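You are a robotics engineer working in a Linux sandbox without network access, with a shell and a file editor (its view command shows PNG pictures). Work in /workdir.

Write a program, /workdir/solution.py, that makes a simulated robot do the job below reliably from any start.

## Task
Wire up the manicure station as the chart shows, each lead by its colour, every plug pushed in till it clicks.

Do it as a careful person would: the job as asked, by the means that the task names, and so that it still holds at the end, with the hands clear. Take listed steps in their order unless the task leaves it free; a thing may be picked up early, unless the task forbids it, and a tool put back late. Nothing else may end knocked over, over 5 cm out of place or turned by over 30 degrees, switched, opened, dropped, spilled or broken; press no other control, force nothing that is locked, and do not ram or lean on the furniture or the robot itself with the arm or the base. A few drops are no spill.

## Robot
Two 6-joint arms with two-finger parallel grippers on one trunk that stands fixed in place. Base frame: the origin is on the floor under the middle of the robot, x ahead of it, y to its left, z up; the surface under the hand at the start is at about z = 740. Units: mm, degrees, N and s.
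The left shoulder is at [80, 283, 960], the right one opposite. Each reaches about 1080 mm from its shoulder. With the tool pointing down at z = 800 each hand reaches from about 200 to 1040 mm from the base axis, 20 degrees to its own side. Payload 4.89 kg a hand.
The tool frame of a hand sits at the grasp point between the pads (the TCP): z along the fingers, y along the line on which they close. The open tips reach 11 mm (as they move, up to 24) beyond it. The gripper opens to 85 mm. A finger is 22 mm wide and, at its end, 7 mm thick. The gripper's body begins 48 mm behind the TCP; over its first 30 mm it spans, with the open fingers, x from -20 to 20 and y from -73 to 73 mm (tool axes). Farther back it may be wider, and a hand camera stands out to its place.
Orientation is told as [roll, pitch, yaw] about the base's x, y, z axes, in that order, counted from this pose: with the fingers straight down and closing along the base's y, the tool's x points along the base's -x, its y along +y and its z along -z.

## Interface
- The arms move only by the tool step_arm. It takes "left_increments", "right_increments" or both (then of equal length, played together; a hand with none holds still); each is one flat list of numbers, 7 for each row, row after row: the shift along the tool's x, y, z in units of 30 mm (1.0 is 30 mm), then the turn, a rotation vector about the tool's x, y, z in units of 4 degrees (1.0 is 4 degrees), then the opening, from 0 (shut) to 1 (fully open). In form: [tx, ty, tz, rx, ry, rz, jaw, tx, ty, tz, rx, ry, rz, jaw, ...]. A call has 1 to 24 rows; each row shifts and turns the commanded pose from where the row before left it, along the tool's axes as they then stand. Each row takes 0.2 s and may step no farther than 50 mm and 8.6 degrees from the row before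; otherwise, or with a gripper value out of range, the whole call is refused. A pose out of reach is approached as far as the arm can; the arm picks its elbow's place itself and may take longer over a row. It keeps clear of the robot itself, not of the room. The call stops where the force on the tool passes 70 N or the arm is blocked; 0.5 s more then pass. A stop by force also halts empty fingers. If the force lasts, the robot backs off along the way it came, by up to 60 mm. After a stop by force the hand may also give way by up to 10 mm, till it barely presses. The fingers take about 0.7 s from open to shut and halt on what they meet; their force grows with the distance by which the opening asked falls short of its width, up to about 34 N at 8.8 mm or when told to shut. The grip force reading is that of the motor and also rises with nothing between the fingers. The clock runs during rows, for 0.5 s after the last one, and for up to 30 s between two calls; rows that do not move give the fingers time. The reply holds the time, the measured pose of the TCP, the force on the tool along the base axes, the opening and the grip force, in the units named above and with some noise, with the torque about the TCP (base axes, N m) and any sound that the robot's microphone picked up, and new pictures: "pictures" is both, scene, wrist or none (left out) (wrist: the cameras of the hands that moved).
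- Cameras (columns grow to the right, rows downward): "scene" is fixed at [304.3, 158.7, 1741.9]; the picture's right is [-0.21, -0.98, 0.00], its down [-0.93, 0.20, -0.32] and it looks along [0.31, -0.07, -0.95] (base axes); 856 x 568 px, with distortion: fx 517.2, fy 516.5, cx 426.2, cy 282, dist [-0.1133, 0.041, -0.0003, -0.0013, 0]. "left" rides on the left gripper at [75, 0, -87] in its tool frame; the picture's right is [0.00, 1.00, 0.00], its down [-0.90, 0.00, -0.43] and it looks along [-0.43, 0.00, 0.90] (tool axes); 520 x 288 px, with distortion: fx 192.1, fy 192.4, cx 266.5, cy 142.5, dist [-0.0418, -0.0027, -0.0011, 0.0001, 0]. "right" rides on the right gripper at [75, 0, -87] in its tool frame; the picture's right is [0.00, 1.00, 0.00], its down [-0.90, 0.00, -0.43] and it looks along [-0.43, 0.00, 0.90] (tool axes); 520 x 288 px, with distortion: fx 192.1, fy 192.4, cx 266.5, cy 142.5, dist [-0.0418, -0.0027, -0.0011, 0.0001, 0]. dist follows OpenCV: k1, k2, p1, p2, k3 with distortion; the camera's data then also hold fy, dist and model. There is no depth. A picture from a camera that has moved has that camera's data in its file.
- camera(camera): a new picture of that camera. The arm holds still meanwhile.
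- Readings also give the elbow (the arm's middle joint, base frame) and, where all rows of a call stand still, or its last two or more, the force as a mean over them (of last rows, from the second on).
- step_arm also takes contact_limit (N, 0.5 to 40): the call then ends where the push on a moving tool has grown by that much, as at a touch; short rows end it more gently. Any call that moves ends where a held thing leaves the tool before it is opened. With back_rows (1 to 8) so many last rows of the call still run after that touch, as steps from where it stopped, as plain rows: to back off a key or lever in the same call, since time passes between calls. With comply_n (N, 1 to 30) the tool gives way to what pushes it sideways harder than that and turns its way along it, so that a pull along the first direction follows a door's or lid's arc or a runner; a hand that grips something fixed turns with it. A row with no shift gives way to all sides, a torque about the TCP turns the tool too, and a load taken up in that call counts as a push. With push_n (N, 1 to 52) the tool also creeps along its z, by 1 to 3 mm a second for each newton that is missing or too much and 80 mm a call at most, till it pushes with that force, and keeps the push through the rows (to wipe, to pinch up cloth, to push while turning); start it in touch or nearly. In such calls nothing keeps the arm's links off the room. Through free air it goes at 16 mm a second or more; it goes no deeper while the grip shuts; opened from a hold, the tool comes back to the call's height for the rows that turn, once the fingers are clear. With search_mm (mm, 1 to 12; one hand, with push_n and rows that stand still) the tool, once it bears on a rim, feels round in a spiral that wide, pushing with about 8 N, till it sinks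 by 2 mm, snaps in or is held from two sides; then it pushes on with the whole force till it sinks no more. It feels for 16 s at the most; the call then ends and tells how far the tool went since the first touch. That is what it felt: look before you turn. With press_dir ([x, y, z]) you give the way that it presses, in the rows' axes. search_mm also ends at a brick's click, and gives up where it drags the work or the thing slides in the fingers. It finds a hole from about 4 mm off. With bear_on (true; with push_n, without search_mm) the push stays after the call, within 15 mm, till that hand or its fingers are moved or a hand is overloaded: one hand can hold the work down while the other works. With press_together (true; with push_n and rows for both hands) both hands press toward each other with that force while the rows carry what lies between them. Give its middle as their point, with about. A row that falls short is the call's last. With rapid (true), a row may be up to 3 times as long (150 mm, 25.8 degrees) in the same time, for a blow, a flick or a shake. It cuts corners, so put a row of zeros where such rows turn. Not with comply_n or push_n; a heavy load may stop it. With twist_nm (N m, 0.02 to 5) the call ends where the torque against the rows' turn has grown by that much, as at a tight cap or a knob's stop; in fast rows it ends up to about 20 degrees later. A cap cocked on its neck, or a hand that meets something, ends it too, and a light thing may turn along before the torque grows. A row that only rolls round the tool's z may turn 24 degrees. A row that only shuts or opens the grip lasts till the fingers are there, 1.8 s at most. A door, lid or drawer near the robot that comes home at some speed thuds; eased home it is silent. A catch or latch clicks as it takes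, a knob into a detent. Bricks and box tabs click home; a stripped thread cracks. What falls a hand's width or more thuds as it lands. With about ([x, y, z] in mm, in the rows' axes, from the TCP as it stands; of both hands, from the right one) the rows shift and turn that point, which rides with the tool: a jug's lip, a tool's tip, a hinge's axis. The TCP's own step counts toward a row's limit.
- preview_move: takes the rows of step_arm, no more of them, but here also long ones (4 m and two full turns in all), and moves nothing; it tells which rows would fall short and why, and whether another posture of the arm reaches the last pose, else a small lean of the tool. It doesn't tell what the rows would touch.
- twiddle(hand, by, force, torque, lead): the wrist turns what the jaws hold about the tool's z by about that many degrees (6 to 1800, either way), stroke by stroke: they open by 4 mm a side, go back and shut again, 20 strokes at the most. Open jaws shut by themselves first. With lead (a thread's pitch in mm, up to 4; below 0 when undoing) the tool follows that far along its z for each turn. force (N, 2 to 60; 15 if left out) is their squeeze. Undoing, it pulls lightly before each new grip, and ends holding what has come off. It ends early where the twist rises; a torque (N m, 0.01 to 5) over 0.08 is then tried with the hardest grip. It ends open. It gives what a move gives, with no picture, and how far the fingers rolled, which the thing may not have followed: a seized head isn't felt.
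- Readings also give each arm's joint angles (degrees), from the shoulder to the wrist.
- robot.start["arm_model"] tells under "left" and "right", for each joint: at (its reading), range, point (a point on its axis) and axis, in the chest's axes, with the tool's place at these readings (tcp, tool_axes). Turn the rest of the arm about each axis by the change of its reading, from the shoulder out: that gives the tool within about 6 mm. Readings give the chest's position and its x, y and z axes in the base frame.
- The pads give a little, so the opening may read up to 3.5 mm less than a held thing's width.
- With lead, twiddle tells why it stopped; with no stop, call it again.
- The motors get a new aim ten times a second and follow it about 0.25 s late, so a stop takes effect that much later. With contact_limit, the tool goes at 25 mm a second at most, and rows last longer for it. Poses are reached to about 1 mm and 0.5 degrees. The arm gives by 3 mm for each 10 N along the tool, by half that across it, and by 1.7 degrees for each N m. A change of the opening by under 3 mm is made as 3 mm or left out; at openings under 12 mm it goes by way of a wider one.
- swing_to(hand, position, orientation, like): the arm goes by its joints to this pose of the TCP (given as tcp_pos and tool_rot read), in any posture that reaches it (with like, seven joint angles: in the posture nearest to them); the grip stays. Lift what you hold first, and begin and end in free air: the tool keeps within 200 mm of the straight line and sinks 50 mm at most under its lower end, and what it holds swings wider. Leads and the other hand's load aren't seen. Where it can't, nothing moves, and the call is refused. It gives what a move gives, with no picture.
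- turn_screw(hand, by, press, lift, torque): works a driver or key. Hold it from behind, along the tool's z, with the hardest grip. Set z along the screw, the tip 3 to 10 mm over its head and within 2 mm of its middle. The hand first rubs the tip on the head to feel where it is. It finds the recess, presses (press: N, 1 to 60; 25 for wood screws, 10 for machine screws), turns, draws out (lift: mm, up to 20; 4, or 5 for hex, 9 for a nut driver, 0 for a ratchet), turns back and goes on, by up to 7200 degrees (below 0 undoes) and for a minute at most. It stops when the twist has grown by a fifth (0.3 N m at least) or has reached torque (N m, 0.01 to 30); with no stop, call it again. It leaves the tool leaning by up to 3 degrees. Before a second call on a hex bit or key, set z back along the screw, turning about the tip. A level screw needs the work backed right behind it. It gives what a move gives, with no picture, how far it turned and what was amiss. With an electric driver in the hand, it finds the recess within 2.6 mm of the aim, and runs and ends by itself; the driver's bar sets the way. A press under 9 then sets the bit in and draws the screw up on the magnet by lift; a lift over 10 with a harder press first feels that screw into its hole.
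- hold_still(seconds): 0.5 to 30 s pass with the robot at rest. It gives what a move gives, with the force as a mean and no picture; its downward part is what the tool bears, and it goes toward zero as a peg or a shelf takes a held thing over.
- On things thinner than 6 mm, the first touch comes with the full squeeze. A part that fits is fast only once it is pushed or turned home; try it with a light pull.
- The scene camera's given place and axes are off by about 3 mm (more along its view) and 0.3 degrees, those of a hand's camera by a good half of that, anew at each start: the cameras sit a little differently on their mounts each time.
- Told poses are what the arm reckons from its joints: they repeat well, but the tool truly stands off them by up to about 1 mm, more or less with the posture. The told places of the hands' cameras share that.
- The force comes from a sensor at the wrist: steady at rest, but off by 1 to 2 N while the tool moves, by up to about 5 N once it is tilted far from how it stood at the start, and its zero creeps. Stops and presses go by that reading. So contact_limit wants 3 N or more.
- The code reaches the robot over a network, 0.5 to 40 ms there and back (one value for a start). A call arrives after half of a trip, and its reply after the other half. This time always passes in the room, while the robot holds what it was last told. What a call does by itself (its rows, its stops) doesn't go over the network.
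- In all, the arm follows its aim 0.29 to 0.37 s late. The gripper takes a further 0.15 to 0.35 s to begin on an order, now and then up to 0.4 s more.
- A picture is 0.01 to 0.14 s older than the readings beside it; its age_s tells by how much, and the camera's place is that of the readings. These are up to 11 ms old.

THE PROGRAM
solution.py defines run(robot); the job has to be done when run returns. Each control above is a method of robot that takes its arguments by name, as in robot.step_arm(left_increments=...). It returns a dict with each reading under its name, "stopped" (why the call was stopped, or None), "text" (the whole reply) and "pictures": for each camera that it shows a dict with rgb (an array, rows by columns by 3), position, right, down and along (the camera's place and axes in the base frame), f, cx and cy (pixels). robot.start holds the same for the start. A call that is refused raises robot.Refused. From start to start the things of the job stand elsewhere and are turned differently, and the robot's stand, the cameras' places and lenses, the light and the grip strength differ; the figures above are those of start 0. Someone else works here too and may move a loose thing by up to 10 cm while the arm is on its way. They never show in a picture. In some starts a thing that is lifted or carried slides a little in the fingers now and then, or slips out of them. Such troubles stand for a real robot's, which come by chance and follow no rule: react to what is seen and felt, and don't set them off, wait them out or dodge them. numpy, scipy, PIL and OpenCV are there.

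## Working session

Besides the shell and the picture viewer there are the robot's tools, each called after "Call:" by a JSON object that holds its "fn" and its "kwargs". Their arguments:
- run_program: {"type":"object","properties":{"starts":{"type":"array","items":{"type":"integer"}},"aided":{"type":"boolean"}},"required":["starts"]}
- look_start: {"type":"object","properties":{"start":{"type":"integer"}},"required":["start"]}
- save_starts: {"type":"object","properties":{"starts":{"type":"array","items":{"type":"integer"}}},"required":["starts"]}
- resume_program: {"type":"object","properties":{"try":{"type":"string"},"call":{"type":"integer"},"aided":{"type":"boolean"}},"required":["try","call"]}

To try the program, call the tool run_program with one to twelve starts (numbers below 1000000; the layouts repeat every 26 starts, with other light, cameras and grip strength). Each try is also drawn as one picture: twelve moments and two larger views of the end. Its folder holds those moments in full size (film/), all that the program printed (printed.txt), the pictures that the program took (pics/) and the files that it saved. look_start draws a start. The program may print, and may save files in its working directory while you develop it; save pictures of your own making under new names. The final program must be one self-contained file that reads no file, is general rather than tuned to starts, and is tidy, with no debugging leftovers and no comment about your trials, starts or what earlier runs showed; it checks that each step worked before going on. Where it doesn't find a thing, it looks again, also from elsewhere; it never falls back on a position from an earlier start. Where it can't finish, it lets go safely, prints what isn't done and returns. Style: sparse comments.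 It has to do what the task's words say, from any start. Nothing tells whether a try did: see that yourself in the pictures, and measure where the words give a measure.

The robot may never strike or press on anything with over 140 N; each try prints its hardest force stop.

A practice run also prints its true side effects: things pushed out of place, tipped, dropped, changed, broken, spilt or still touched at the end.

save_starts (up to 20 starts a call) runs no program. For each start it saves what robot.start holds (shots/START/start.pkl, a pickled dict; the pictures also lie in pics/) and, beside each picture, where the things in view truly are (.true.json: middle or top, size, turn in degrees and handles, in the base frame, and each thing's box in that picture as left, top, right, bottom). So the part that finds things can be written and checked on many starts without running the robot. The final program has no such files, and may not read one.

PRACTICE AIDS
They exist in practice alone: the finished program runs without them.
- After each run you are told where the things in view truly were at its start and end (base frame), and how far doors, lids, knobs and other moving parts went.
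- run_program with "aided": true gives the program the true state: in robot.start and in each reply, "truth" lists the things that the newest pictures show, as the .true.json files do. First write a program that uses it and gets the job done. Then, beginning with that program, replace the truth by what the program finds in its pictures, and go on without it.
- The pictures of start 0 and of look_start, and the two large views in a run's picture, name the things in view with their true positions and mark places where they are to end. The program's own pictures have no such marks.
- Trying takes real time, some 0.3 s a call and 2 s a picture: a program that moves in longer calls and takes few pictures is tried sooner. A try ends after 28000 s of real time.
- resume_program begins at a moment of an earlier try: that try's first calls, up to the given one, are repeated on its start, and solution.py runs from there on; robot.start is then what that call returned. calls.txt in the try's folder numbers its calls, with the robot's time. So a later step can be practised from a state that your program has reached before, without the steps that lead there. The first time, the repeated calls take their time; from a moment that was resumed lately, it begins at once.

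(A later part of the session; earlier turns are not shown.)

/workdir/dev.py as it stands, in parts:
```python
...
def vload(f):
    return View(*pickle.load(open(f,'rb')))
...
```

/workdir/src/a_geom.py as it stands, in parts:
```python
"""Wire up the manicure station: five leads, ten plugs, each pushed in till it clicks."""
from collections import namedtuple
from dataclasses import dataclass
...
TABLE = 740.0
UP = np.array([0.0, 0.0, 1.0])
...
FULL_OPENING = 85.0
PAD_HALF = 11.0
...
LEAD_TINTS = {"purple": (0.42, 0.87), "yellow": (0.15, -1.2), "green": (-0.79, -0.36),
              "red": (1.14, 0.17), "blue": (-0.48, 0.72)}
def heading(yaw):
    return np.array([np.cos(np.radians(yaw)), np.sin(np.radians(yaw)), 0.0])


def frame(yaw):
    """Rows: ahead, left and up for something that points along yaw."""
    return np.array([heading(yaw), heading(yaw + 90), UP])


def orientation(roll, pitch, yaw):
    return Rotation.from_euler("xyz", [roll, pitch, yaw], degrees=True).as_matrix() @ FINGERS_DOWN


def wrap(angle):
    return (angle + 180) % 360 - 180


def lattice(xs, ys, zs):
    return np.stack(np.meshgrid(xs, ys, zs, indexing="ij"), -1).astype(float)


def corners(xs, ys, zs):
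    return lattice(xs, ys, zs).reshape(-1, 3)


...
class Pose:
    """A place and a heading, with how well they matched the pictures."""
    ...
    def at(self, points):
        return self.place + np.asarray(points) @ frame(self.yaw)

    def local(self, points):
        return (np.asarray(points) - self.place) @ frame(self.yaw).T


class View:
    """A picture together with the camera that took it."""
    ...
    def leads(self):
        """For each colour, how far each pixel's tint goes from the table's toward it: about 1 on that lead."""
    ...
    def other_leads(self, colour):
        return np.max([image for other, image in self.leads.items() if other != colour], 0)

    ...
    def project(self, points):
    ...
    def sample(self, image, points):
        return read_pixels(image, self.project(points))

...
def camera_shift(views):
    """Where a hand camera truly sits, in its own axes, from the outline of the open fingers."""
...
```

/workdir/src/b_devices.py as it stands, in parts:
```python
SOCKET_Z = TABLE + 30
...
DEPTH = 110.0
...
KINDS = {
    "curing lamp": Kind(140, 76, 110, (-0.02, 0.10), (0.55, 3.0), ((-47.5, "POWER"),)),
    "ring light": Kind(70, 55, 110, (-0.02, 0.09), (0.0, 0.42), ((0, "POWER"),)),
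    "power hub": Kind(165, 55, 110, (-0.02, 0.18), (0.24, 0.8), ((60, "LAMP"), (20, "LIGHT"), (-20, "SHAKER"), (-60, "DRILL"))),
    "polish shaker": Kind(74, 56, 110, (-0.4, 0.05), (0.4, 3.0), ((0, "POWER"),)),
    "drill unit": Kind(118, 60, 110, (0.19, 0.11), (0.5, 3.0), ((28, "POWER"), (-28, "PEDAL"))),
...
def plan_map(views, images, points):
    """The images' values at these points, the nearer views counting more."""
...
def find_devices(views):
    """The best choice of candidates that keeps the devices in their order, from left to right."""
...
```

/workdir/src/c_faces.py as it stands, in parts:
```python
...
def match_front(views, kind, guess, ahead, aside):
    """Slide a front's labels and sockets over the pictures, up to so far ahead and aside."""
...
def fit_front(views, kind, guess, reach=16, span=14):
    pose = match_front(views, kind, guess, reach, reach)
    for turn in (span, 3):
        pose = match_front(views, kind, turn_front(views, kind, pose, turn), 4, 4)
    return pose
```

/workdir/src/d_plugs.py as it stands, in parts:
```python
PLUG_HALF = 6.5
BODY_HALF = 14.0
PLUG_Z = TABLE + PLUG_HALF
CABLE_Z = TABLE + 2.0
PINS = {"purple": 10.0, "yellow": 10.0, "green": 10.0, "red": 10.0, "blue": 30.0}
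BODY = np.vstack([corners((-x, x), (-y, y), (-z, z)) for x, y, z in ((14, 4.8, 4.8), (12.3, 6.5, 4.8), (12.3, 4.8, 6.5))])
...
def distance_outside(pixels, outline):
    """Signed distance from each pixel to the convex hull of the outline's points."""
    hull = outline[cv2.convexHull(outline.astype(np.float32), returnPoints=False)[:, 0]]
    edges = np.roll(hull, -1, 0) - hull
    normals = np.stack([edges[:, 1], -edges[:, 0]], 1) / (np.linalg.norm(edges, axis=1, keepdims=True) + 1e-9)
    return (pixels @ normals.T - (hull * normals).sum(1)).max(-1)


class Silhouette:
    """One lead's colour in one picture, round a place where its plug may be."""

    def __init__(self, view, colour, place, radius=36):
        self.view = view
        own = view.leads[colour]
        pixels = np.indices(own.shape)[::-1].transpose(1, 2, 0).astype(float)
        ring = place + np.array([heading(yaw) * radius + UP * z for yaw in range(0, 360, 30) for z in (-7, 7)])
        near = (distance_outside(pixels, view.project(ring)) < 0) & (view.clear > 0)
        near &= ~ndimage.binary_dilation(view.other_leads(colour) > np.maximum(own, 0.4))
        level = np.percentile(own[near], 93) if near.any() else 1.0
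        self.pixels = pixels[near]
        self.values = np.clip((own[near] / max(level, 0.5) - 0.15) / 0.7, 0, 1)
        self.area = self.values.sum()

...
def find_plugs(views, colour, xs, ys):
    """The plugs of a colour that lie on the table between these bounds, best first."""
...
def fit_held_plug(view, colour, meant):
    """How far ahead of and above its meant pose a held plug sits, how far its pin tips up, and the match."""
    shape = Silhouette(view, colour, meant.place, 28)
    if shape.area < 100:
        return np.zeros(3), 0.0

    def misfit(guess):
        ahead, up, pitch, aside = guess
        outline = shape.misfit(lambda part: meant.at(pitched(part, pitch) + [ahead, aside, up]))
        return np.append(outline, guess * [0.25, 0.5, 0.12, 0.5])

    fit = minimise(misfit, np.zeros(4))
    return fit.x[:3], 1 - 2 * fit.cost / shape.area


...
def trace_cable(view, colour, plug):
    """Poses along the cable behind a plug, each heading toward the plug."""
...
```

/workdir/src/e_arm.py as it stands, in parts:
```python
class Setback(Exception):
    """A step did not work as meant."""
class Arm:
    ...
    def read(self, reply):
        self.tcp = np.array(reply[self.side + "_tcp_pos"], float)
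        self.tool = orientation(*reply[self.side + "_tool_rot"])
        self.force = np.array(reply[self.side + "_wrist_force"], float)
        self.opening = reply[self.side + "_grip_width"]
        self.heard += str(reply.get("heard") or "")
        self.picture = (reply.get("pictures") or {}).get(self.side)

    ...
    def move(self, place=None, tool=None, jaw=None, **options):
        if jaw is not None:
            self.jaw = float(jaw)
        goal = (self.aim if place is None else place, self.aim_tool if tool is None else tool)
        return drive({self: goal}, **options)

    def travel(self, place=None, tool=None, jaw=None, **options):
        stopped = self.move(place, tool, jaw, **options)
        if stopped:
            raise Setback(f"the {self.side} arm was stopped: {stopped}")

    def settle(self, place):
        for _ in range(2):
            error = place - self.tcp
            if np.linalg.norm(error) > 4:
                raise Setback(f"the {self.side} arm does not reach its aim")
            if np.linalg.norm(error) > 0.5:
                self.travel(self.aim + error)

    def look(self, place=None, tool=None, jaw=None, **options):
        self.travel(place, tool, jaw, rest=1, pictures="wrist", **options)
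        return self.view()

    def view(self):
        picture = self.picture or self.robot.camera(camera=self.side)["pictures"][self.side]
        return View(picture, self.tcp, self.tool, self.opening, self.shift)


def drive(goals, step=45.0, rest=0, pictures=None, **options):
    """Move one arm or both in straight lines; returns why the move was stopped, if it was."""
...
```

```bash
cd /workdir && python - <<'E'
s=open('src/e_arm.py').read()
a=s.index('    def travel'); b=s.index('    def look(')
s=s[:a]+'''    def travel(self, place=None, tool=None, jaw=None, **options):
        """A move through free air, which has to arrive."""
        place, tool = self.aim if place is None else place, self.aim_tool if tool is None else tool
        for slack in (1.6, 2.5, 4.0):
            stopped = self.move(place, tool, jaw, **options)
            if stopped:
                raise Setback(f"the {self.side} arm was stopped: {stopped}")
            turn = np.degrees(Rotation.from_matrix(self.tool.T @ tool).magnitude())
            if max(np.linalg.norm(self.tcp - place), 1.5 * turn) < slack:
                return
            self.aim, self.aim_tool = self.tcp, self.tool
        raise Setback(f"the {self.side} arm does not reach its aim")

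    def settle(self, place, tool=None):
        self.travel(place, tool)
        for _ in range(2):
            if np.linalg.norm(place - self.tcp) > 0.7:
                self.move(self.aim + 0.8 * (place - self.tcp))

    def holds(self, low, high):
        return low < self.opening < high

'''+s[b:]
open('src/e_arm.py','w').write(s)

s=open('src/d_plugs.py').read()
s=s.replace('''    def __init__(self, view, colour, place, radius=36):''','''    def __init__(self, view, colour, place, radius=36, held=False):''')
s=s.replace("& (view.clear > 0)\n","& (held | (view.clear > 0))\n")
s=s.replace('''        level = np.percentile''','''        if held:
            near &= distance_outside(pixels, view.project(held.at(corners((-BODY_HALF, -60), (-4, 4), 0)))) > 0
        level = np.percentile''').replace("held=False","held=None").replace("(held | (view.clear > 0))","(bool(held) | (view.clear > 0))")
s=s.replace("Silhouette(view, colour, meant.place, 28)","Silhouette(view, colour, meant.place, 28, meant)")
open('src/d_plugs.py','w').write(s)
E
cat > src/f_grips.py <<'E'
TILT = 15.0
GRIP_BACK = 4.0
TIP_GAP = 1.2
SHUT_REACH = 24.0


def tool_for(yaw, tilt=TILT):
    return orientation(0, -tilt, yaw)


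def tcp_for(body, yaw):
    """Where the TCP stands while the tips hold a level plug whose body's middle is here."""
    lean = np.radians(TILT)
    beyond = SHUT_REACH - (PLUG_HALF - TIP_GAP - PAD_HALF * np.sin(lean)) / np.cos(lean)
    return body - GRIP_BACK * heading(yaw) - beyond * tool_for(yaw)[:, 2]


def hand_fits(devices, tcp, tool, opening):
    """Whether fingers, body and camera of a hand in this pose keep clear of the devices."""
    half = opening / 2
    parts = np.vstack([corners((-11, 11), np.outer((-1, 1), (half, half + 8)).ravel(), SHUT_REACH),
                       corners((-12, 12), (-half - 16, 0, half + 16), (12, -12)),
                       corners((-20, 20), (-half - 45, 0, half + 45), (-30, -60)),
                       corners((-45, 0, 45), (-45, 0, 45), (-80, -130, -180, -230)),
                       corners((55, 100), (-25, 0, 25), (-65, -110))])
    for name, pose in devices.items():
        kind = KINDS[name]
        ahead, aside, up = pose.local(tcp + parts @ tool.T).T
        inside = (ahead > -3) & (np.abs(aside) < kind.width / 2 + 3) & (up < kind.height + 3)
        if name == "ring light":
            inside |= (ahead > -5) & (np.abs(aside) < 70) & (up > 110) & (up < 255)
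        if name == "polish shaker":
            inside |= (ahead > 20) & (np.abs(aside) < 30) & (up < 88)
        if (inside & (ahead < DEPTH + 3)).any():
            return False
    return True


@dataclass
class Grip:
    """A way to take a lead: "body" is fit for plugging in, "loose" and "cable" only for laying it elsewhere."""
    kind: str
    tcp: np.ndarray
    yaw: float
    tilt: float
    opening: float
    cost: float

    @property
    def tool(self):
        return tool_for(self.yaw, self.tilt)


class Clutter:
    """What a picture shows round a plug besides the plug and its own cable's first stretch."""

    def __init__(self, view, colour, plug, front):
        self.view, self.plug = view, plug
        self.trace = trace_cable(view, colour, plug)
        self.others = view.other_leads(colour)
        own = np.zeros(self.others.shape, np.uint8)
        cv2.fillConvexPoly(own, cv2.convexHull(view.project(plug.at(BODY * 1.15)).round().astype(np.int32)), 1)
        line = view.project([plug.place] + [pose.place for pose in self.trace]).round().astype(np.int32)
        scale = view.focal[0] / np.linalg.norm(plug.place - view.position)
        cv2.polylines(own, [line], False, 1, max(1, round(7 * scale)))
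        self.image = np.maximum(self.others, view.leads[colour] * ~ndimage.binary_dilation(own, iterations=2))
        self.image *= view.clear
        self.heights = (2, 8, 14, 22, 30) if plug.place[0] > front - 110 else (2, 8, 14)

    def worst(self, image, points):
        return float(np.sort(self.view.sample(image, points).ravel())[-4])

    def under_fingers(self, pose, back, ahead, inner, opening):
        aside = np.arange(inner, opening / 2 + 9, 1.5)
        heights = TABLE - pose.place[2] + np.array(self.heights)
        return self.worst(self.image, pose.at(lattice(np.arange(back, ahead, 1.5), np.append(aside, -aside), heights)))

    def on_top(self, back, ahead):
        return self.worst(self.others, self.plug.at(lattice(np.arange(back, ahead), np.arange(-4, 5), PLUG_HALF - 1)))


def plan_grips(view, colour, plug, neighbours, devices, front):
    """The ways to take this plug, best first, and how far it has to be drawn back from under other leads."""
    clutter = Clutter(view, colour, plug, front)
    covered = clutter.on_top(-BODY_HALF - 4, BODY_HALF) > 0.35
    crossed = covered or clutter.on_top(BODY_HALF - 4, BODY_HALF + PINS[colour]) > 0.35
    beside = [plug.local(other.at(corners(np.arange(-22, 25, 2), (-6, 6), 0))) for other in neighbours]

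    def blocked(middle, opening):
        return any(((np.abs(points[:, 0] - middle) < PAD_HALF + 2) & (np.abs(points[:, 1]) < opening / 2 + 10)).any()
                   for points in beside)

    grips = []
    for opening in (30, 21):
        crowding = clutter.under_fingers(plug, -GRIP_BACK - 13, -GRIP_BACK + 14, 4, opening)
        cost = (30 - opening) / 20 + 20 * (crowding > 0.3) * (1 + crowding) + 30 * (covered or blocked(-GRIP_BACK, opening))
        grips.append(Grip("body", tcp_for(plug.place, plug.yaw), plug.yaw, TILT, opening, cost))
    upright = plug.yaw if abs(plug.yaw) < 95 else wrap(plug.yaw + 180)
    for middle in (0, -8, 8, -14, 14):
        cost = 4 + abs(middle) / 8 + clutter.under_fingers(plug, middle - 12, middle + 13, 4, 21)
        cost += 12 * (clutter.on_top(middle - 15, middle + 16) > 0.35) + 15 * blocked(middle, 21) + 3 * covered
        grips.append(Grip("loose", plug.at([middle, 0, SHUT_REACH - 1.8]), upright, 0, 21, cost))
    for i, pose in enumerate(clutter.trace[2:], 2):
        crowding = clutter.under_fingers(pose, -13, 14, 0, 15)
        cost = 6.5 + 0.2 * i + 12 * (crowding > 0.3) * (1 + crowding) + 30 * (pose.score < 0.3)
        yaw = pose.yaw if abs(pose.yaw) < 95 else wrap(pose.yaw + 180)
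        grips.append(Grip("cable", np.array([*pose.place[:2], TABLE + SHUT_REACH + 0.6]), yaw, 0, 15, cost))
    grips = [grip for grip in grips if all(hand_fits(devices, grip.tcp + UP * z, grip.tool, grip.opening) for z in (0, 30, 60))]
    return sorted(grips, key=lambda grip: grip.cost), (PINS[colour] + 12 + 28 * covered) * crossed


def free_spot(views, colour, plug, neighbours, front, anchor):
    """A bare place on the table for this plug, near it and within its cable's reach of the anchor."""
    cell = 4.0
    plane = lattice(np.arange(front - 290, front - 20, cell), plug.place[1] + np.arange(-220, 220, cell), CABLE_Z)[:, :, 0]
    taken = plan_map(views, [view.other_leads(colour) for view in views], plane) > 0.2
    own = plan_map(views, [view.leads[colour] for view in views], plane) > 0.2
    taken |= own & (np.linalg.norm(plane - plug.at([-30, 0, 0]), axis=-1) > 90)
    for other in neighbours:
        taken |= np.linalg.norm(plane - other.place, axis=-1) < 20
    room = ndimage.minimum_filter1d(ndimage.distance_transform_edt(~taken) * cell, 7, axis=0)
    cost = np.linalg.norm(plane - plug.place, axis=-1) + 12 * np.maximum(32 - room, 0)
    cost += 3 * np.maximum(np.linalg.norm(plane - anchor, axis=-1) - 230, 0)
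    cost += 1000 * ((plane[..., 0] < front - 215) | (plane[..., 0] > front - (70 if abs(plug.yaw) < 95 else 130)))
    best = plane[np.unravel_index(cost.argmin(), cost.shape)]
    return np.array([*best[:2], PLUG_Z])
E
rm src/f_task.py; cat > src/g_task.py <<'E'
End = namedtuple("End", "colour device label")
WIRING = [End("purple", "curing lamp", "POWER"), End("purple", "power hub", "LAMP"),
          End("yellow", "ring light", "POWER"), End("yellow", "power hub", "LIGHT"),
          End("green", "power hub", "SHAKER"), End("green", "polish shaker", "POWER"),
          End("red", "power hub", "DRILL"), End("red", "drill unit", "POWER"),
          End("blue", "drill unit", "PEDAL"), End("blue", "foot pedal", "SIGNAL")]
STIFFNESS = 3.3
CARRY_Z = TABLE + 60
PLUG_WIDTH = (10.5, 14.5)


class Station:
    def __init__(self, robot):
        self.robot = robot
        self.left, self.right = self.arms = Arm(robot, "left"), Arm(robot, "right")
        self.devices = {}
        self.rail = None
        self.views = []
        self.loose = {}
        self.done = set()
        self.setbacks = Counter()

    def note(self, *words):
        pass

    def socket(self, end):
        aside = next(offset for offset, label in KINDS[end.device].sockets if label == end.label)
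        return Pose(self.devices[end.device].at([0, aside, SOCKET_Z - TABLE]), self.devices[end.device].yaw)

    def look_with_both(self, x, left_y, right_y):
        for arm in self.arms:
            arm.jaw = 1.0
        goals = {arm: (np.array([x, y, 960.0]), tool_for(0, 10)) for arm, y in zip(self.arms, (left_y, right_y))}
        if drive(goals, rest=1, pictures="wrist"):
            raise Setback("the arms were stopped on the way to their lookout")
        return [arm.view() for arm in self.arms]

    def survey(self):
        shots = [(arm, arm.picture, arm.tcp, arm.tool, arm.opening)
                 for left_y, right_y in ((420, -60), (260, -220), (100, -380))
                 for arm, _ in zip(self.arms, self.look_with_both(600, left_y, right_y))]
        for arm in self.arms:
            arm.shift = camera_shift([View(*shot) for owner, *shot in shots if owner is arm])
        self.views = [View(*shot, arm.shift) for arm, *shot in shots]
        for name, pose in find_devices(self.views).items():
            fitted = fit_front(self.views, KINDS[name], pose, reach=12)
            self.devices[name] = fitted if fitted.score > 0.4 else pose
            self.note("device", name, self.devices[name])
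        backs = [pose.place[0] + KINDS[name].width / 2 * abs(heading(pose.yaw)[1]) * 0.5 for name, pose in self.devices.items()]
        self.rail = self.rail or max(back for back in backs if back < np.median(backs) + 45) - 1
        self.note("rail", self.rail)

    def take_over(self, arm, place, tool, jaw):
        """Bring one arm here while the other makes room."""
        other = self.right if arm is self.left else self.left
        arm.jaw = jaw
        parked = np.array([540.0, 470.0 * other.outward, 1000.0])
        if drive({arm: (place, tool), other: (parked, tool_for(0, 10))}):
            raise Setback("the arms were stopped on their way")

    def inspect(self, arm, name, aside=0.0):
        """Look down on a front from a safe height and fit it anew."""
        pose = self.devices[name]
        view = arm.look(pose.at([-60, aside, 140]), tool_for(pose.yaw, 30))
        fitted = fit_front([view], KINDS[name], pose)
        self.note("inspect", name, fitted)
        if fitted.score < 0.55:
            raise Setback(f"the {name} is not where it was")
        self.devices[name] = fitted
        return view

    def is_backed(self, name):
        pose = self.devices[name]
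        return pose.place[0] > self.rail + 40 or (abs(pose.yaw) < 1.6 and pose.place[0] > self.rail - 3)

    def back_against_rail(self, arm, name):
        """Push a device home with the shut fingers, so that it cannot give way to a plug."""
        middle = -32 if name == "curing lamp" else 0
        height = 47 if any(end.device == name for end in self.done) else 25
        tool = tool_for(0)
        nose = tool @ [-PAD_HALF, 0, SHUT_REACH]
        for attempt in range(3):
            if self.is_backed(name):
                return
            pose = self.devices[name]
            aside = middle or np.sign(pose.yaw) * KINDS[name].width / 4 * (attempt > 0)
            start = pose.at([0, aside, height]) - nose
            settled = Pose(np.array([self.rail, pose.at([100, 0, 0])[1], TABLE]), 0.0)
            arm.travel(start + [-15, 0, 60], tool, jaw=0)
            arm.travel(start + [-6, 0, 0], rest=2)
            zero = arm.force
            arm.move(settled.at([3, aside, height]) - nose, step=4, contact_limit=35)
            while (zero - arm.force)[0] < 24 and arm.tcp[0] + nose[0] < self.rail + 15:
                arm.move(arm.aim + [3, 0, 0])
            self.note("pushed", name, arm.tcp + nose, arm.force - zero)
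            settled.place[0] = arm.tcp[0] + nose[0]
            arm.move(arm.aim + [-22, 0, 3])
            self.devices[name] = settled
            self.inspect(arm, name, middle)
            if self.devices[name].place[0] > self.rail + 3:
                self.rail = self.devices[name].place[0]

    def square_devices(self):
        for name, pose in self.devices.items():
            if not self.is_backed(name):
                arm = self.left if pose.place[1] > 0 else self.right
                self.take_over(arm, pose.at([-90, 0, 180]), tool_for(pose.yaw, 30), 1.0)
                self.inspect(arm, name)
                self.back_against_rail(arm, name)
                arm.travel(arm.aim + [-30, 0, 50])

    def plugs_in(self, views, colour, xs, ys):
        seated = [self.socket(end).at([-BODY_HALF, 0, 0]) for end in self.done if end.colour == colour]

        def is_seated(plug):
            return any(np.linalg.norm(view.project(plug.place) - view.project(place))
                       < 13 * view.focal[0] / np.linalg.norm(place - view.position) for view in views for place in seated)

        plugs = find_plugs(views, colour, (xs[0], min(xs[1], self.rail + 5)), ys)
        return [plug for plug in plugs if not is_seated(plug)][:2 - len(seated)]

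    def neighbours(self, plug):
        return [other for plugs in self.loose.values() for other in plugs if np.linalg.norm(other.place - plug.place) > 10]

    def choose(self):
        """The next plug and its socket: one that lies free, and not far from where it belongs."""
        self.loose = {colour: sorted(self.plugs_in(self.views, colour, (self.rail - 360, self.rail + 5), (-640, 640)),
                                     key=lambda plug: -plug.place[1])
                      for colour in {end.colour for end in WIRING if end not in self.done}}
        jobs = []
        for colour, plugs in self.loose.items():
            ends = [end for end in WIRING if end.colour == colour and end not in self.done]
            self.note("loose", colour, plugs)
            for i, plug in enumerate(plugs):
                view = max(self.views, key=lambda view: view.sample(view.clear, plug.at(BODY * 2)).mean()
                           - np.linalg.norm(plug.place - view.position) / 1000)
                grips, _ = plan_grips(view, colour, plug, self.neighbours(plug), self.devices, self.rail)
                for j, end in enumerate(ends):
                    cost = np.linalg.norm(plug.place - self.socket(end).place) + 60 * (len(plugs) == 2 and i != j)
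                    cost += 150 * (not grips or grips[0].kind != "body") + 200 * self.setbacks[end] + 300 * len(ends)
                    jobs.append((cost, plug, end))
        if not jobs:
            raise Setback("no loose plug is in sight")
        return min(jobs, key=lambda job: job[0])[1:]

    def examine(self, arm, colour, plug):
        """Look at a plug from close by, following it if it has moved."""
        for _ in range(3):
            yaw = np.clip(plug.yaw, -60, 60)
            place = tcp_for(plug.place, yaw) + UP * 80 - heading(yaw) * 10
            while not hand_fits(self.devices, place, tool_for(yaw), 60):
                place = place + [-10, 0, 0]
            view = arm.look(place, tool_for(yaw), jaw=0.7)
            near = self.plugs_in([view], colour, plug.place[0] + np.array([-130, 130]), plug.place[1] + np.array([-130, 130]))
            seen = min(near, key=lambda other: np.linalg.norm(other.place - plug.place), default=None)
            self.note("close", colour, seen)
            if seen is None:
                break
            self.loose[colour] = [other for other in self.loose[colour] if other is not plug] + [seen]
            if np.linalg.norm(seen.place - plug.place) < 15 and abs(np.clip(seen.yaw, -60, 60) - yaw) < 25:
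                return view, seen
            plug = seen
        raise Setback(f"the {colour} plug is not where it was")

    def take(self, arm, grip):
        """Lower the fingers round a lead and shut them; returns how much higher than meant they stand."""
        arm.travel(grip.tcp + UP * 55, grip.tool, grip.opening / FULL_OPENING)
        arm.settle(grip.tcp + UP * 18)
        stopped = arm.move(arm.aim - UP * 18, step=3, contact_limit=5)
        raised = arm.tcp[2] - grip.tcp[2]
        self.note("down", grip.kind, arm.tcp - grip.tcp, arm.force)
        if stopped and raised > 3:
            raise Setback("something lies under the fingers")
        arm.move(jaw=0)
        self.note("shut", arm.opening)
        if not arm.holds(*{"body": PLUG_WIDTH, "loose": (2, 19), "cable": (0.5, 9)}[grip.kind]):
            raise Setback("the fingers missed the lead")
        return raised

    def relay(self, arm, end, plug, grip, draw_back):
        """Lay a crowded plug on a bare spot, pointing at the devices."""
        seated = [self.socket(other).place for other in self.done if other.colour == end.colour]
        spot = free_spot(self.views, end.colour, plug, self.neighbours(plug), self.rail, (seated or [plug.place])[0])
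        self.note("relay", spot, draw_back)
        self.take(arm, grip)
        arm.travel(arm.aim - heading(plug.yaw) * draw_back + UP * 2, step=10)
        arm.travel(arm.aim + UP * 30, step=15)
        place = spot + plug.local(grip.tcp)
        arm.travel(place + UP * 30, step=15)
        arm.travel(tool=tool_for(wrap(grip.yaw - plug.yaw), 0))
        arm.move(place + UP * 0.5, step=5, contact_limit=6)

    def carry(self, arm, end, plug, draw_back):
        socket, pin = self.socket(end), PINS[end.colour]
        body = plug.place - heading(plug.yaw) * draw_back
        if draw_back:
            arm.travel(tcp_for(body + UP * 2, plug.yaw), step=10)
        lane = min(self.rail, socket.place[0]) - BODY_HALF - pin - (22 if abs(plug.yaw) < 50 else 110)
        body = np.array([min(body[0], lane), body[1], CARRY_Z])
        arm.travel(tcp_for(body, plug.yaw), step=15)
        if abs(plug.yaw) >= 50:
            arm.travel(tcp_for(body, 0), tool_for(0))
        above = socket.at([-BODY_HALF - pin - 22, 0, CARRY_Z - SOCKET_Z])
        arm.travel(tcp_for(above, socket.yaw), tool_for(socket.yaw), step=20)

    def line_up(self, arm, end, raised):
        """Check the socket and the plug's seat between the fingers; returns the TCP's place with the plug home."""
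        socket = self.socket(end)
        body = socket.at([-BODY_HALF - PINS[end.colour] - 22, 0, -4])
        view = arm.look(tcp_for(body, socket.yaw), step=15)
        meant = Pose(arm.tcp - tcp_for(np.zeros(3), socket.yaw) - UP * raised, socket.yaw)
        seat, match = fit_held_plug(view, end.colour, meant)
        fitted = match_front([view], KINDS[end.device], self.devices[end.device], 6, 6)
        self.note("gap", end.device, fitted, arm.opening, "seat", seat, round(match, 2))
        if not arm.holds(*PLUG_WIDTH):
            raise Setback(f"the {end.colour} plug slipped out")
        return tcp_for(self.socket(end).at([-BODY_HALF, 0, raised]), socket.yaw)

    def push_home(self, arm, end, home):
        axis, pin = heading(self.socket(end).yaw), PINS[end.colour]
        arm.settle(home - axis * (pin + 5))
        arm.move(rest=2)
        zero, arm.heard = arm.force, ""
        step = 9.0
        for _ in range(16):
            stopped = arm.move(arm.aim + axis * step, step=2.5)
            load = arm.force - zero
            push, depth = -load @ axis, (arm.tcp - home) @ axis
            self.note("push", frame(self.socket(end).yaw) @ (arm.tcp - home), frame(self.socket(end).yaw) @ load, arm.heard)
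            if "snap" in arm.heard or stopped or push > 38 or depth > 12 or (push > 20 and depth < 4 - pin):
                break
            arm.move(arm.aim + (load + push * axis) * 0.15)
            step = np.clip(-(arm.aim - home) @ axis, 3, 9 if push < 10 else 4)
        if "snap" not in arm.heard:
            arm.move(arm.aim - axis * max(push - 6, 0) / STIFFNESS)
            reply = self.robot.step_arm(**{arm.side + "_increments": [0.0] * 6 + [0.0]}, push_n=38, search_mm=5,
                                        press_dir=[float(x) for x in axis @ arm.aim_tool])
            arm.read(reply)
            arm.aim, arm.aim_tool = arm.tcp, arm.tool
            self.note("search", reply["text"], arm.tcp - home, arm.force - zero)
            push = -(arm.force - zero) @ axis
        arm.move(arm.aim - axis * max(push - 2, 0) / STIFFNESS)
        return "snap" in arm.heard

    def let_go(self, arm):
        arm.move(jaw=min(arm.opening + 11, 30) / FULL_OPENING)
        arm.move(arm.aim + UP * 30, step=15)
        arm.move(np.array([min(arm.aim[0], self.rail - 70), arm.aim[1], max(arm.aim[2], TABLE + 150)]), step=30)

    def connect(self, plug, end):
        socket = self.socket(end)
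        arm = self.left if plug.place[1] + 2 * socket.place[1] > 120 else self.right
        aside = self.devices[end.device].local(socket.place)[1]
        self.take_over(arm, socket.at([-90, 0, 150]), tool_for(socket.yaw, 30), 1.0)
        self.inspect(arm, end.device, aside)
        self.back_against_rail(arm, end.device)
        view, plug = self.examine(arm, end.colour, plug)
        grips, draw_back = plan_grips(view, end.colour, plug, self.neighbours(plug), self.devices, self.rail)
        self.note("grips", [(grip.kind, round(grip.cost, 1)) for grip in grips[:4]], draw_back)
        if not grips:
            raise Setback(f"there is no room to take the {end.colour} plug")
        try:
            if grips[0].kind != "body":
                return self.relay(arm, end, plug, grips[0], draw_back)
            raised = self.take(arm, grips[0])
            self.carry(arm, end, plug, draw_back)
            if self.push_home(arm, end, self.line_up(arm, end, raised)):
                return self.done.add(end)
            if not arm.move(arm.aim - heading(socket.yaw) * (PINS[end.colour] + 30), step=2, contact_limit=4):
                arm.move(np.array([*arm.aim[:2], PLUG_Z + 22]), step=5, contact_limit=6)
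            raise Setback(f"the {end.colour} plug did not click into the {end.device}")
        finally:
            self.let_go(arm)

    def work(self):
        self.survey()
        self.square_devices()
        for _ in range(24):
            end = None
            try:
                self.views = self.look_with_both(self.rail - 180, self.devices["power hub"].place[1] + 170,
                                                 self.devices["power hub"].place[1] - 230)
                if len(self.done) == len(WIRING) or sum(self.setbacks.values()) > 5:
                    break
                plug, end = self.choose()
                self.note("job", plug, *end)
                self.connect(plug, end)
            except Setback as setback:
                self.setbacks[end] += 1
                self.note("SETBACK", setback)


def run(robot):
    station = Station(robot)
    station.work()
    print("done", len(station.done))
E
sed -i 's/from collections import namedtuple/from collections import Counter, namedtuple/' src/a_geom.py; ./mk.sh; python t3.py | head -5; cat > t4.py <<'E'
from dev import *
for n in (37,143):
    vs=[vload(f'runs/009_start0/v{n:03d}_{h}.pkl') for h in ('left','right')]
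    L={c:find_plugs(vs,c,(400,750),(-650,650)) for c in LEAD_TINTS}; A=sum(L.values(),[])
    for c in L:
        for p in L[c]:
            nb=[o for o in A if o is not p]
            g,d=plan_grips(vs[int(p.place[1]<30)],c,p,nb,{},750); print(c,p,[(x.kind,round(x.cost,1)) for x in g[:3]],d,free_spot(vs,c,p,nb,750,p.place))
E
python t4.py
```

```text
[ 1.9 -0.3 -1. ] 90 (array([ 2.7, -1.7, -2.6]), np.float64(0.9712671577894179))
[ 2.4 -0.4  1.1] 90 (array([ 3.6, -1.2, -1.8]), np.float64(0.9833532901799005))
[ 2.3 -0.2 -0.1] 90 (array([ 3.3, -1.4, -2.5]), np.float64(0.9686620534382943))
[ 2.4 -0.3 -0.4] 90 (array([ 1.4, -0.9, -6.1]), np.float64(0.9781039259375085))
[ 3.5 -0.3  0.8] 93 (array([ 2.1, -0.3, -0.9]), np.float64(0.9784269474371556))
purple <620.1,137.5 20.2 s0.90> [('body', 0.0), ('body', 0.5), ('loose', 4.1)] 0.0 [620.  137.5 746.5]
purple <592.9,212.6 20.4 s0.88> [('body', 0.0), ('body', 0.5), ('loose', 4.1)] 0.0 [592.  212.6 746.5]
yellow <581.7,283.5 12.6 s0.94> [('body', 0.0), ('body', 0.5), ('loose', 4.0)] 0.0 [580.  283.5 746.5]
yellow <564.9,361.4 13.3 s0.93> [('body', 0.0), ('body', 0.5), ('loose', 4.0)] 0.0 [564.  361.4 746.5]
green <579.2,37.5 -5.6 s0.91> [('loose', 4.5), ('loose', 5.3), ('loose', 5.6)] 0.0 [576.   21.5 746.5]
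green <574.8,-42.2 -7.2 s0.87> [('loose', 7.3), ('loose', 8.5), ('cable', 8.5)] 50.0 [580.  -62.2 746.5]
red <667.7,-35.4 -6.0 s0.92> [('body', 0.0), ('body', 0.5), ('loose', 4.1)] 0.0 [668.  -35.4 746.5]
red <675.4,43.8 -5.2 s0.91> [('body', 0.0), ('body', 0.5), ('loose', 4.1)] 0.0 [676.   43.8 746.5]
blue <641.0,-168.5 -9.8 s0.90> [('body', 0.0), ('body', 0.5), ('loose', 4.1)] 0.0 [ 640.  -168.5  746.5]
blue <628.0,-247.6 -10.0 s0.89> [('body', 0.0), ('body', 0.5), ('loose', 4.1)] 0.0 [ 628.  -247.6  746.5]
purple <620.3,137.6 20.2 s0.90> [('body', 0.0), ('body', 0.5), ('loose', 4.1)] 0.0 [620.  137.6 746.5]
purple <592.9,212.6 20.5 s0.89> [('body', 0.0), ('body', 0.5), ('loose', 4.1)] 0.0 [592.  212.6 746.5]
yellow <582.0,283.4 12.5 s0.94> [('body', 0.0), ('body', 0.5), ('loose', 4.0)] 0.0 [580.  283.4 746.5]
yellow <564.8,361.4 13.6 s0.94> [('body', 0.0), ('body', 0.5), ('loose', 4.0)] 0.0 [564.  361.4 746.5]
green <606.1,-83.7 -5.2 s0.55> [('cable', 7.3), ('cable', 7.5), ('cable', 7.7)] 0.0 [648.  -99.7 746.5]
green <604.1,-58.4 -40.1 s0.54> [('loose', 6.3), ('cable', 7.1), ('cable', 7.3)] 0.0 [636.  -34.4 746.5]
red <763.1,8.4 2.2 s0.51> [('loose', 4.7), ('loose', 5.1), ('loose', 5.8)] 0.0 [680.   28.4 746.5]
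blue <628.2,-247.8 -9.5 s0.91> [('body', 0.0), ('body', 0.5), ('loose', 4.1)] 0.0 [ 628.  -247.8  746.5]
blue <640.9,-168.7 -10.3 s0.89> [('loose', 4.5), ('loose', 5.5), ('loose', 5.5)] 0.0 [ 632.  -180.7  746.5]
```

Call:
{"fn": "run_program", "kwargs": {"starts": [0,3,5,13,14,15], "aided": true}}

```text
start 0: the program ran to its end; ended at 557 s after 337 calls; force stops 0; side effects: none; picture: runs/010_start0/film.png
truly, at the start (base frame, mm): purple lead middle [502.0, 138.0, 743.0]; purple plug middle [593.0, 213.0, 746.0], turned -70.0 degrees; purple plug middle [620.0, 138.0, 746.0], turned -70.0 degrees; yellow lead middle [465.0, 298.0, 742.0]; yellow plug middle [565.0, 361.0, 746.0], turned -78.0 degrees; yellow plug middle [582.0, 283.0, 746.0], turned -78.0 degrees; green lead middle [466.0, 9.0, 742.0]; green plug middle [579.0, 38.0, 747.0], turned -96.0 degrees; green plug middle [575.0, -42.0, 746.0], turned -96.0 degrees; red lead middle [561.0, 15.0, 743.0]; red plug middle [676.0, 44.0, 746.0], turned -96.0 degrees; red plug middle [668.0, -35.0, 746.0], turned -95.0 degrees; blue lead middle [525.0, -191.0, 743.0]; blue plug middle [651.0, -171.0, 746.0], turned -99.0 degrees; blue plug middle [639.0, -250.0, 746.0], turned -99.0 degrees; drill unit middle [795.0, -193.0, 770.0], turned -96.0 degrees
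truly, at the end (base frame, mm): purple lead middle [632.0, 242.0, 754.0]; purple plug middle [735.0, 337.0, 770.0], turned -89.0 degrees; purple plug middle [736.0, 144.0, 771.0], turned -90.0 degrees; yellow lead middle [628.0, 177.0, 754.0]; yellow plug middle [736.0, 245.0, 770.0], turned -90.0 degrees; yellow plug middle [735.0, 104.0, 770.0], turned -90.0 degrees; green lead middle [491.0, -25.0, 744.0]; green plug middle [600.0, -42.0, 748.0], turned -116.0 degrees; green plug middle [592.0, -62.0, 746.0], turned -90.0 degrees; red lead middle [633.0, -65.0, 757.0]; red plug middle [737.0, 24.0, 770.0], turned -90.0 degrees; red plug middle [737.0, -169.0, 770.0], turned -91.0 degrees; blue lead middle [626.0, -279.0, 754.0]; blue plug middle [746.0, -225.0, 770.0], turned -90.0 degrees; blue plug middle [746.0, -337.0, 770.0], turned -90.0 degrees; desk ring light middle [806.0, 245.0, 861.0], turned -90.0 degrees
[175] SETBACK the purple plug did not click into the power hub
[312] SETBACK the green plug is not where it was
[318] SETBACK the green plug is not where it was
[324] SETBACK the green plug is not where it was
[330] SETBACK the green plug is not where it was
[336] SETBACK the green plug is not where it was
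done 8
calls 337 sim 557.1 real 630

start 3: the program ran to its end; ended at 551 s after 373 calls; force stops 0; side effects: none; picture: runs/010_start3/film.png
truly, at the start (base frame, mm): purple lead middle [657.0, 226.0, 743.0]; purple plug middle [774.0, 210.0, 746.0], turned -117.0 degrees; purple plug middle [737.0, 140.0, 746.0], turned -118.0 degrees; yellow lead middle [632.0, 337.0, 742.0]; yellow plug middle [742.0, 380.0, 746.0], turned -88.0 degrees; yellow plug middle [745.0, 300.0, 746.0], turned -89.0 degrees; green lead middle [676.0, -100.0, 743.0]; green plug middle [772.0, -31.0, 746.0], turned -74.0 degrees; green plug middle [794.0, -107.0, 746.0], turned -74.0 degrees; red lead middle [676.0, 34.0, 743.0]; red plug middle [778.0, 94.0, 746.0], turned -79.0 degrees; red plug middle [792.0, 16.0, 746.0], turned -79.0 degrees; blue lead middle [578.0, -203.0, 738.0]; blue plug middle [703.0, -178.0, 746.0], turned -97.0 degrees; blue plug middle [694.0, -257.0, 746.0], turned -97.0 degrees
truly, at the end (base frame, mm): purple lead middle [782.0, 243.0, 753.0]; purple plug middle [886.0, 343.0, 770.0], turned -88.0 degrees; purple plug middle [886.0, 146.0, 770.0], turned -91.0 degrees; yellow lead middle [779.0, 180.0, 755.0]; yellow plug middle [886.0, 245.0, 770.0], turned -90.0 degrees; yellow plug middle [886.0, 105.0, 770.0], turned -90.0 degrees; green lead middle [782.0, -20.0, 753.0]; green plug middle [887.0, 65.0, 770.0], turned -89.0 degrees; green plug middle [887.0, -59.0, 770.0], turned -90.0 degrees; red lead middle [785.0, -54.0, 755.0]; red plug middle [887.0, 25.0, 770.0], turned -90.0 degrees; red plug middle [887.0, -164.0, 770.0], turned -91.0 degrees; blue lead middle [777.0, -262.0, 754.0]; blue plug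 middle [896.0, -220.0, 770.0], turned -90.0 degrees; blue plug middle [897.0, -315.0, 770.0], turned -90.0 degrees; desk ring light middle [956.0, 245.0, 861.0], turned -90.0 degrees
done 10
calls 373 sim 550.6 real 670

start 5: the program ran to its end; ended at 764 s after 507 calls; force stops 0; side effects: none; picture: runs/010_start5/film.png
truly, at the start (base frame, mm): purple lead middle [597.0, 189.0, 743.0]; purple plug middle [716.0, 202.0, 746.0], turned -103.0 degrees; purple plug middle [695.0, 125.0, 747.0], turned -103.0 degrees; yellow lead middle [614.0, 315.0, 743.0]; yellow plug middle [722.0, 363.0, 746.0], turned -86.0 degrees; yellow plug middle [727.0, 283.0, 746.0], turned -86.0 degrees; green lead middle [626.0, -45.0, 743.0]; green plug middle [743.0, -55.0, 746.0], turned -115.0 degrees; green plug middle [710.0, -127.0, 746.0], turned -115.0 degrees; red lead middle [696.0, 98.0, 743.0]; red plug middle [806.0, 139.0, 746.0], turned -89.0 degrees; red plug middle [807.0, 59.0, 746.0], turned -90.0 degrees; blue lead middle [635.0, -207.0, 743.0]; blue plug middle [761.0, -227.0, 746.0], turned -117.0 degrees; blue plug middle [725.0, -298.0, 746.0], turned -117.0 degrees; polish shaker middle [872.0, -67.0, 781.0], turned -92.0 degrees
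truly, at the end (base frame, mm): purple lead middle [628.0, 74.0, 743.0]; purple plug middle [719.0, 200.0, 746.0], turned -54.0 degrees; purple plug middle [733.0, -37.0, 747.0], turned -114.0 degrees; yellow lead middle [709.0, 251.0, 746.0]; yellow plug middle [836.0, 244.0, 769.0], turned -88.0 degrees; yellow plug middle [786.0, 260.0, 746.0], turned -72.0 degrees; green lead middle [729.0, -1.0, 758.0]; green plug middle [836.0, 68.0, 770.0], turned -88.0 degrees; green plug middle [837.0, -68.0, 770.0], turned -89.0 degrees; red lead middle [760.0, -56.0, 759.0]; red plug middle [837.0, -162.0, 770.0], turned -91.0 degrees; red plug middle [836.0, 28.0, 770.0], turned -88.0 degrees; blue lead middle [726.0, -272.0, 755.0]; blue plug middle [846.0, -218.0, 770.0], turned -90.0 degrees; blue plug middle [845.0, -330.0, 770.0], turned -91.0 degrees; desk ring light middle [906.0, 245.0, 861.0], turned -90.0 degrees
done 7
calls 507 sim 764.4 real 975

start 13: the program ran to its end; ended at 485 s after 313 calls; force stops 0; side effects: none; picture: runs/010_start13/film.png
truly, at the start (base frame, mm): purple lead middle [601.0, 110.0, 743.0]; purple plug middle [718.0, 115.0, 746.0], turned -106.0 degrees; purple plug middle [696.0, 40.0, 746.0], turned -107.0 degrees; yellow lead middle [581.0, 158.0, 743.0]; yellow plug middle [653.0, 252.0, 746.0], turned -57.0 degrees; yellow plug middle [696.0, 185.0, 747.0], turned -57.0 degrees; green lead middle [661.0, -201.0, 744.0]; green plug middle [778.0, -188.0, 746.0], turned -104.0 degrees; green plug middle [759.0, -266.0, 746.0], turned -103.0 degrees; red lead middle [661.0, -109.0, 743.0]; red plug middle [759.0, -43.0, 746.0], turned -76.0 degrees; red plug middle [779.0, -121.0, 747.0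], turned -76.0 degrees; blue lead middle [626.0, -339.0, 743.0]; blue plug middle [751.0, -311.0, 746.0], turned -96.0 degrees; blue plug middle [743.0, -391.0, 746.0], turned -96.0 degrees; drill unit middle [890.0, -296.0, 770.0], turned -83.0 degrees
truly, at the end (base frame, mm): purple lead middle [733.0, 146.0, 753.0]; purple plug middle [836.0, 246.0, 770.0], turned -89.0 degrees; purple plug middle [837.0, 48.0, 770.0], turned -91.0 degrees; yellow lead middle [748.0, 72.0, 757.0]; yellow plug middle [836.0, 7.0, 770.0], turned -90.0 degrees; yellow plug middle [835.0, 145.0, 770.0], turned -90.0 degrees; green lead middle [745.0, -102.0, 757.0]; green plug middle [836.0, -170.0, 770.0], turned -91.0 degrees; green plug middle [837.0, -33.0, 770.0], turned -89.0 degrees; red lead middle [732.0, -166.0, 752.0]; red plug middle [837.0, -73.0, 770.0], turned -90.0 degrees; red plug middle [836.0, -261.0, 769.0], turned -91.0 degrees; blue lead middle [727.0, -369.0, 754.0]; blue plug middle [847.0, -318.0, 770.0], turned -90.0 degrees; blue plug middle [847.0, -425.0, 770.0], turned -90.0 degrees; desk ring light middle [906.0, 145.0, 861.0], turned -90.0 degrees
done 10
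calls 313 sim 485.3 real 587

start 14: the program ran to its end; ended at 524 s after 342 calls; force stops 0; side effects: none; picture: runs/010_start14/film.png
truly, at the start (base frame, mm): purple lead middle [685.0, 145.0, 743.0]; purple plug middle [799.0, 185.0, 746.0], turned -91.0 degrees; purple plug middle [792.0, 103.0, 746.0], turned -86.0 degrees; yellow lead middle [610.0, 369.0, 743.0]; yellow plug middle [707.0, 435.0, 746.0], turned -76.0 degrees; yellow plug middle [727.0, 358.0, 746.0], turned -76.0 degrees; green lead middle [650.0, -5.0, 744.0]; green plug middle [766.0, -26.0, 746.0], turned -119.0 degrees; green plug middle [726.0, -95.0, 746.0], turned -120.0 degrees; red lead middle [651.0, 58.0, 745.0]; red plug middle [732.0, 136.0, 747.0], turned -71.0 degrees; red plug middle [775.0, 67.0, 747.0], turned -66.0 degrees; blue lead middle [607.0, -111.0, 743.0]; blue plug middle [728.0, -155.0, 746.0], turned -128.0 degrees; blue plug middle [678.0, -217.0, 746.0], turned -128.0 degrees; polish shaker middle [869.0, -20.0, 781.0], turned -93.0 degrees
truly, at the end (base frame, mm): purple lead middle [758.0, 293.0, 761.0]; purple plug middle [837.0, 200.0, 770.0], turned -91.0 degrees; purple plug middle [836.0, 395.0, 770.0], turned -89.0 degrees; yellow lead middle [747.0, 228.0, 756.0]; yellow plug middle [837.0, 160.0, 770.0], turned -90.0 degrees; yellow plug middle [836.0, 295.0, 770.0], turned -90.0 degrees; green lead middle [746.0, 52.0, 757.0]; green plug middle [835.0, -21.0, 770.0], turned -90.0 degrees; green plug middle [835.0, 119.0, 770.0], turned -88.0 degrees; red lead middle [731.0, -18.0, 751.0]; red plug middle [836.0, 79.0, 769.0], turned -89.0 degrees; red plug middle [831.0, -121.0, 769.0], turned -92.0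 degrees; blue lead middle [726.0, -226.0, 754.0]; blue plug middle [846.0, -178.0, 770.0], turned -90.0 degrees; blue plug middle [846.0, -280.0, 770.0], turned -90.0 degrees; desk ring light middle [906.0, 295.0, 861.0], turned -90.0 degrees
[149] SETBACK the red plug did not click into the drill unit
[337] SETBACK no loose plug is in sight
[338] SETBACK no loose plug is in sight
[339] SETBACK no loose plug is in sight
[340] SETBACK no loose plug is in sight
[341] SETBACK no loose plug is in sight
done 9
calls 342 sim 523.9 real 642

start 15: the program ran to its end; ended at 459 s after 302 calls; force stops 0; side effects: none; picture: runs/010_start15/film.png
truly, at the start (base frame, mm): purple lead middle [721.0, 184.0, 743.0]; purple plug middle [840.0, 185.0, 746.0], turned -109.0 degrees; purple plug middle [813.0, 109.0, 746.0], turned -109.0 degrees; yellow lead middle [688.0, 243.0, 744.0]; yellow plug middle [781.0, 316.0, 746.0], turned -71.0 degrees; yellow plug middle [807.0, 241.0, 747.0], turned -71.0 degrees; green lead middle [738.0, -106.0, 743.0]; green plug middle [853.0, -81.0, 746.0], turned -97.0 degrees; green plug middle [843.0, -160.0, 746.0], turned -97.0 degrees; red lead middle [674.0, 79.0, 743.0]; red plug middle [789.0, 50.0, 746.0], turned -124.0 degrees; red plug middle [744.0, -16.0, 746.0], turned -124.0 degrees; blue lead middle [685.0, -392.0, 743.0]; blue plug middle [777.0, -303.0, 746.0], turned -65.0 degrees; blue plug middle [812.0, -376.0, 746.0], turned -65.0 degrees; foot pedal middle [941.0, -365.0, 768.0], turned -84.0 degrees
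truly, at the end (base frame, mm): purple lead middle [782.0, 193.0, 753.0]; purple plug middle [886.0, 287.0, 770.0], turned -90.0 degrees; purple plug middle [887.0, 99.0, 770.0], turned -91.0 degrees; yellow lead middle [796.0, 134.0, 758.0]; yellow plug middle [885.0, 59.0, 770.0], turned -90.0 degrees; yellow plug middle [886.0, 193.0, 770.0], turned -89.0 degrees; green lead middle [782.0, -68.0, 753.0]; green plug middle [886.0, 19.0, 770.0], turned -89.0 degrees; green plug middle [886.0, -106.0, 770.0], turned -90.0 degrees; red lead middle [786.0, -105.0, 755.0]; red plug middle [886.0, -21.0, 770.0], turned -90.0 degrees; red plug middle [886.0, -221.0, 770.0], turned -90.0 degrees; blue lead middle [776.0, -322.0, 755.0]; blue plug middle [896.0, -277.0, 770.0], turned -90.0 degrees; blue plug middle [896.0, -361.0, 770.0], turned -89.0 degrees; desk ring light middle [955.0, 194.0, 861.0], turned -89.0 degrees
done 10
calls 302 sim 458.5 real 556
```

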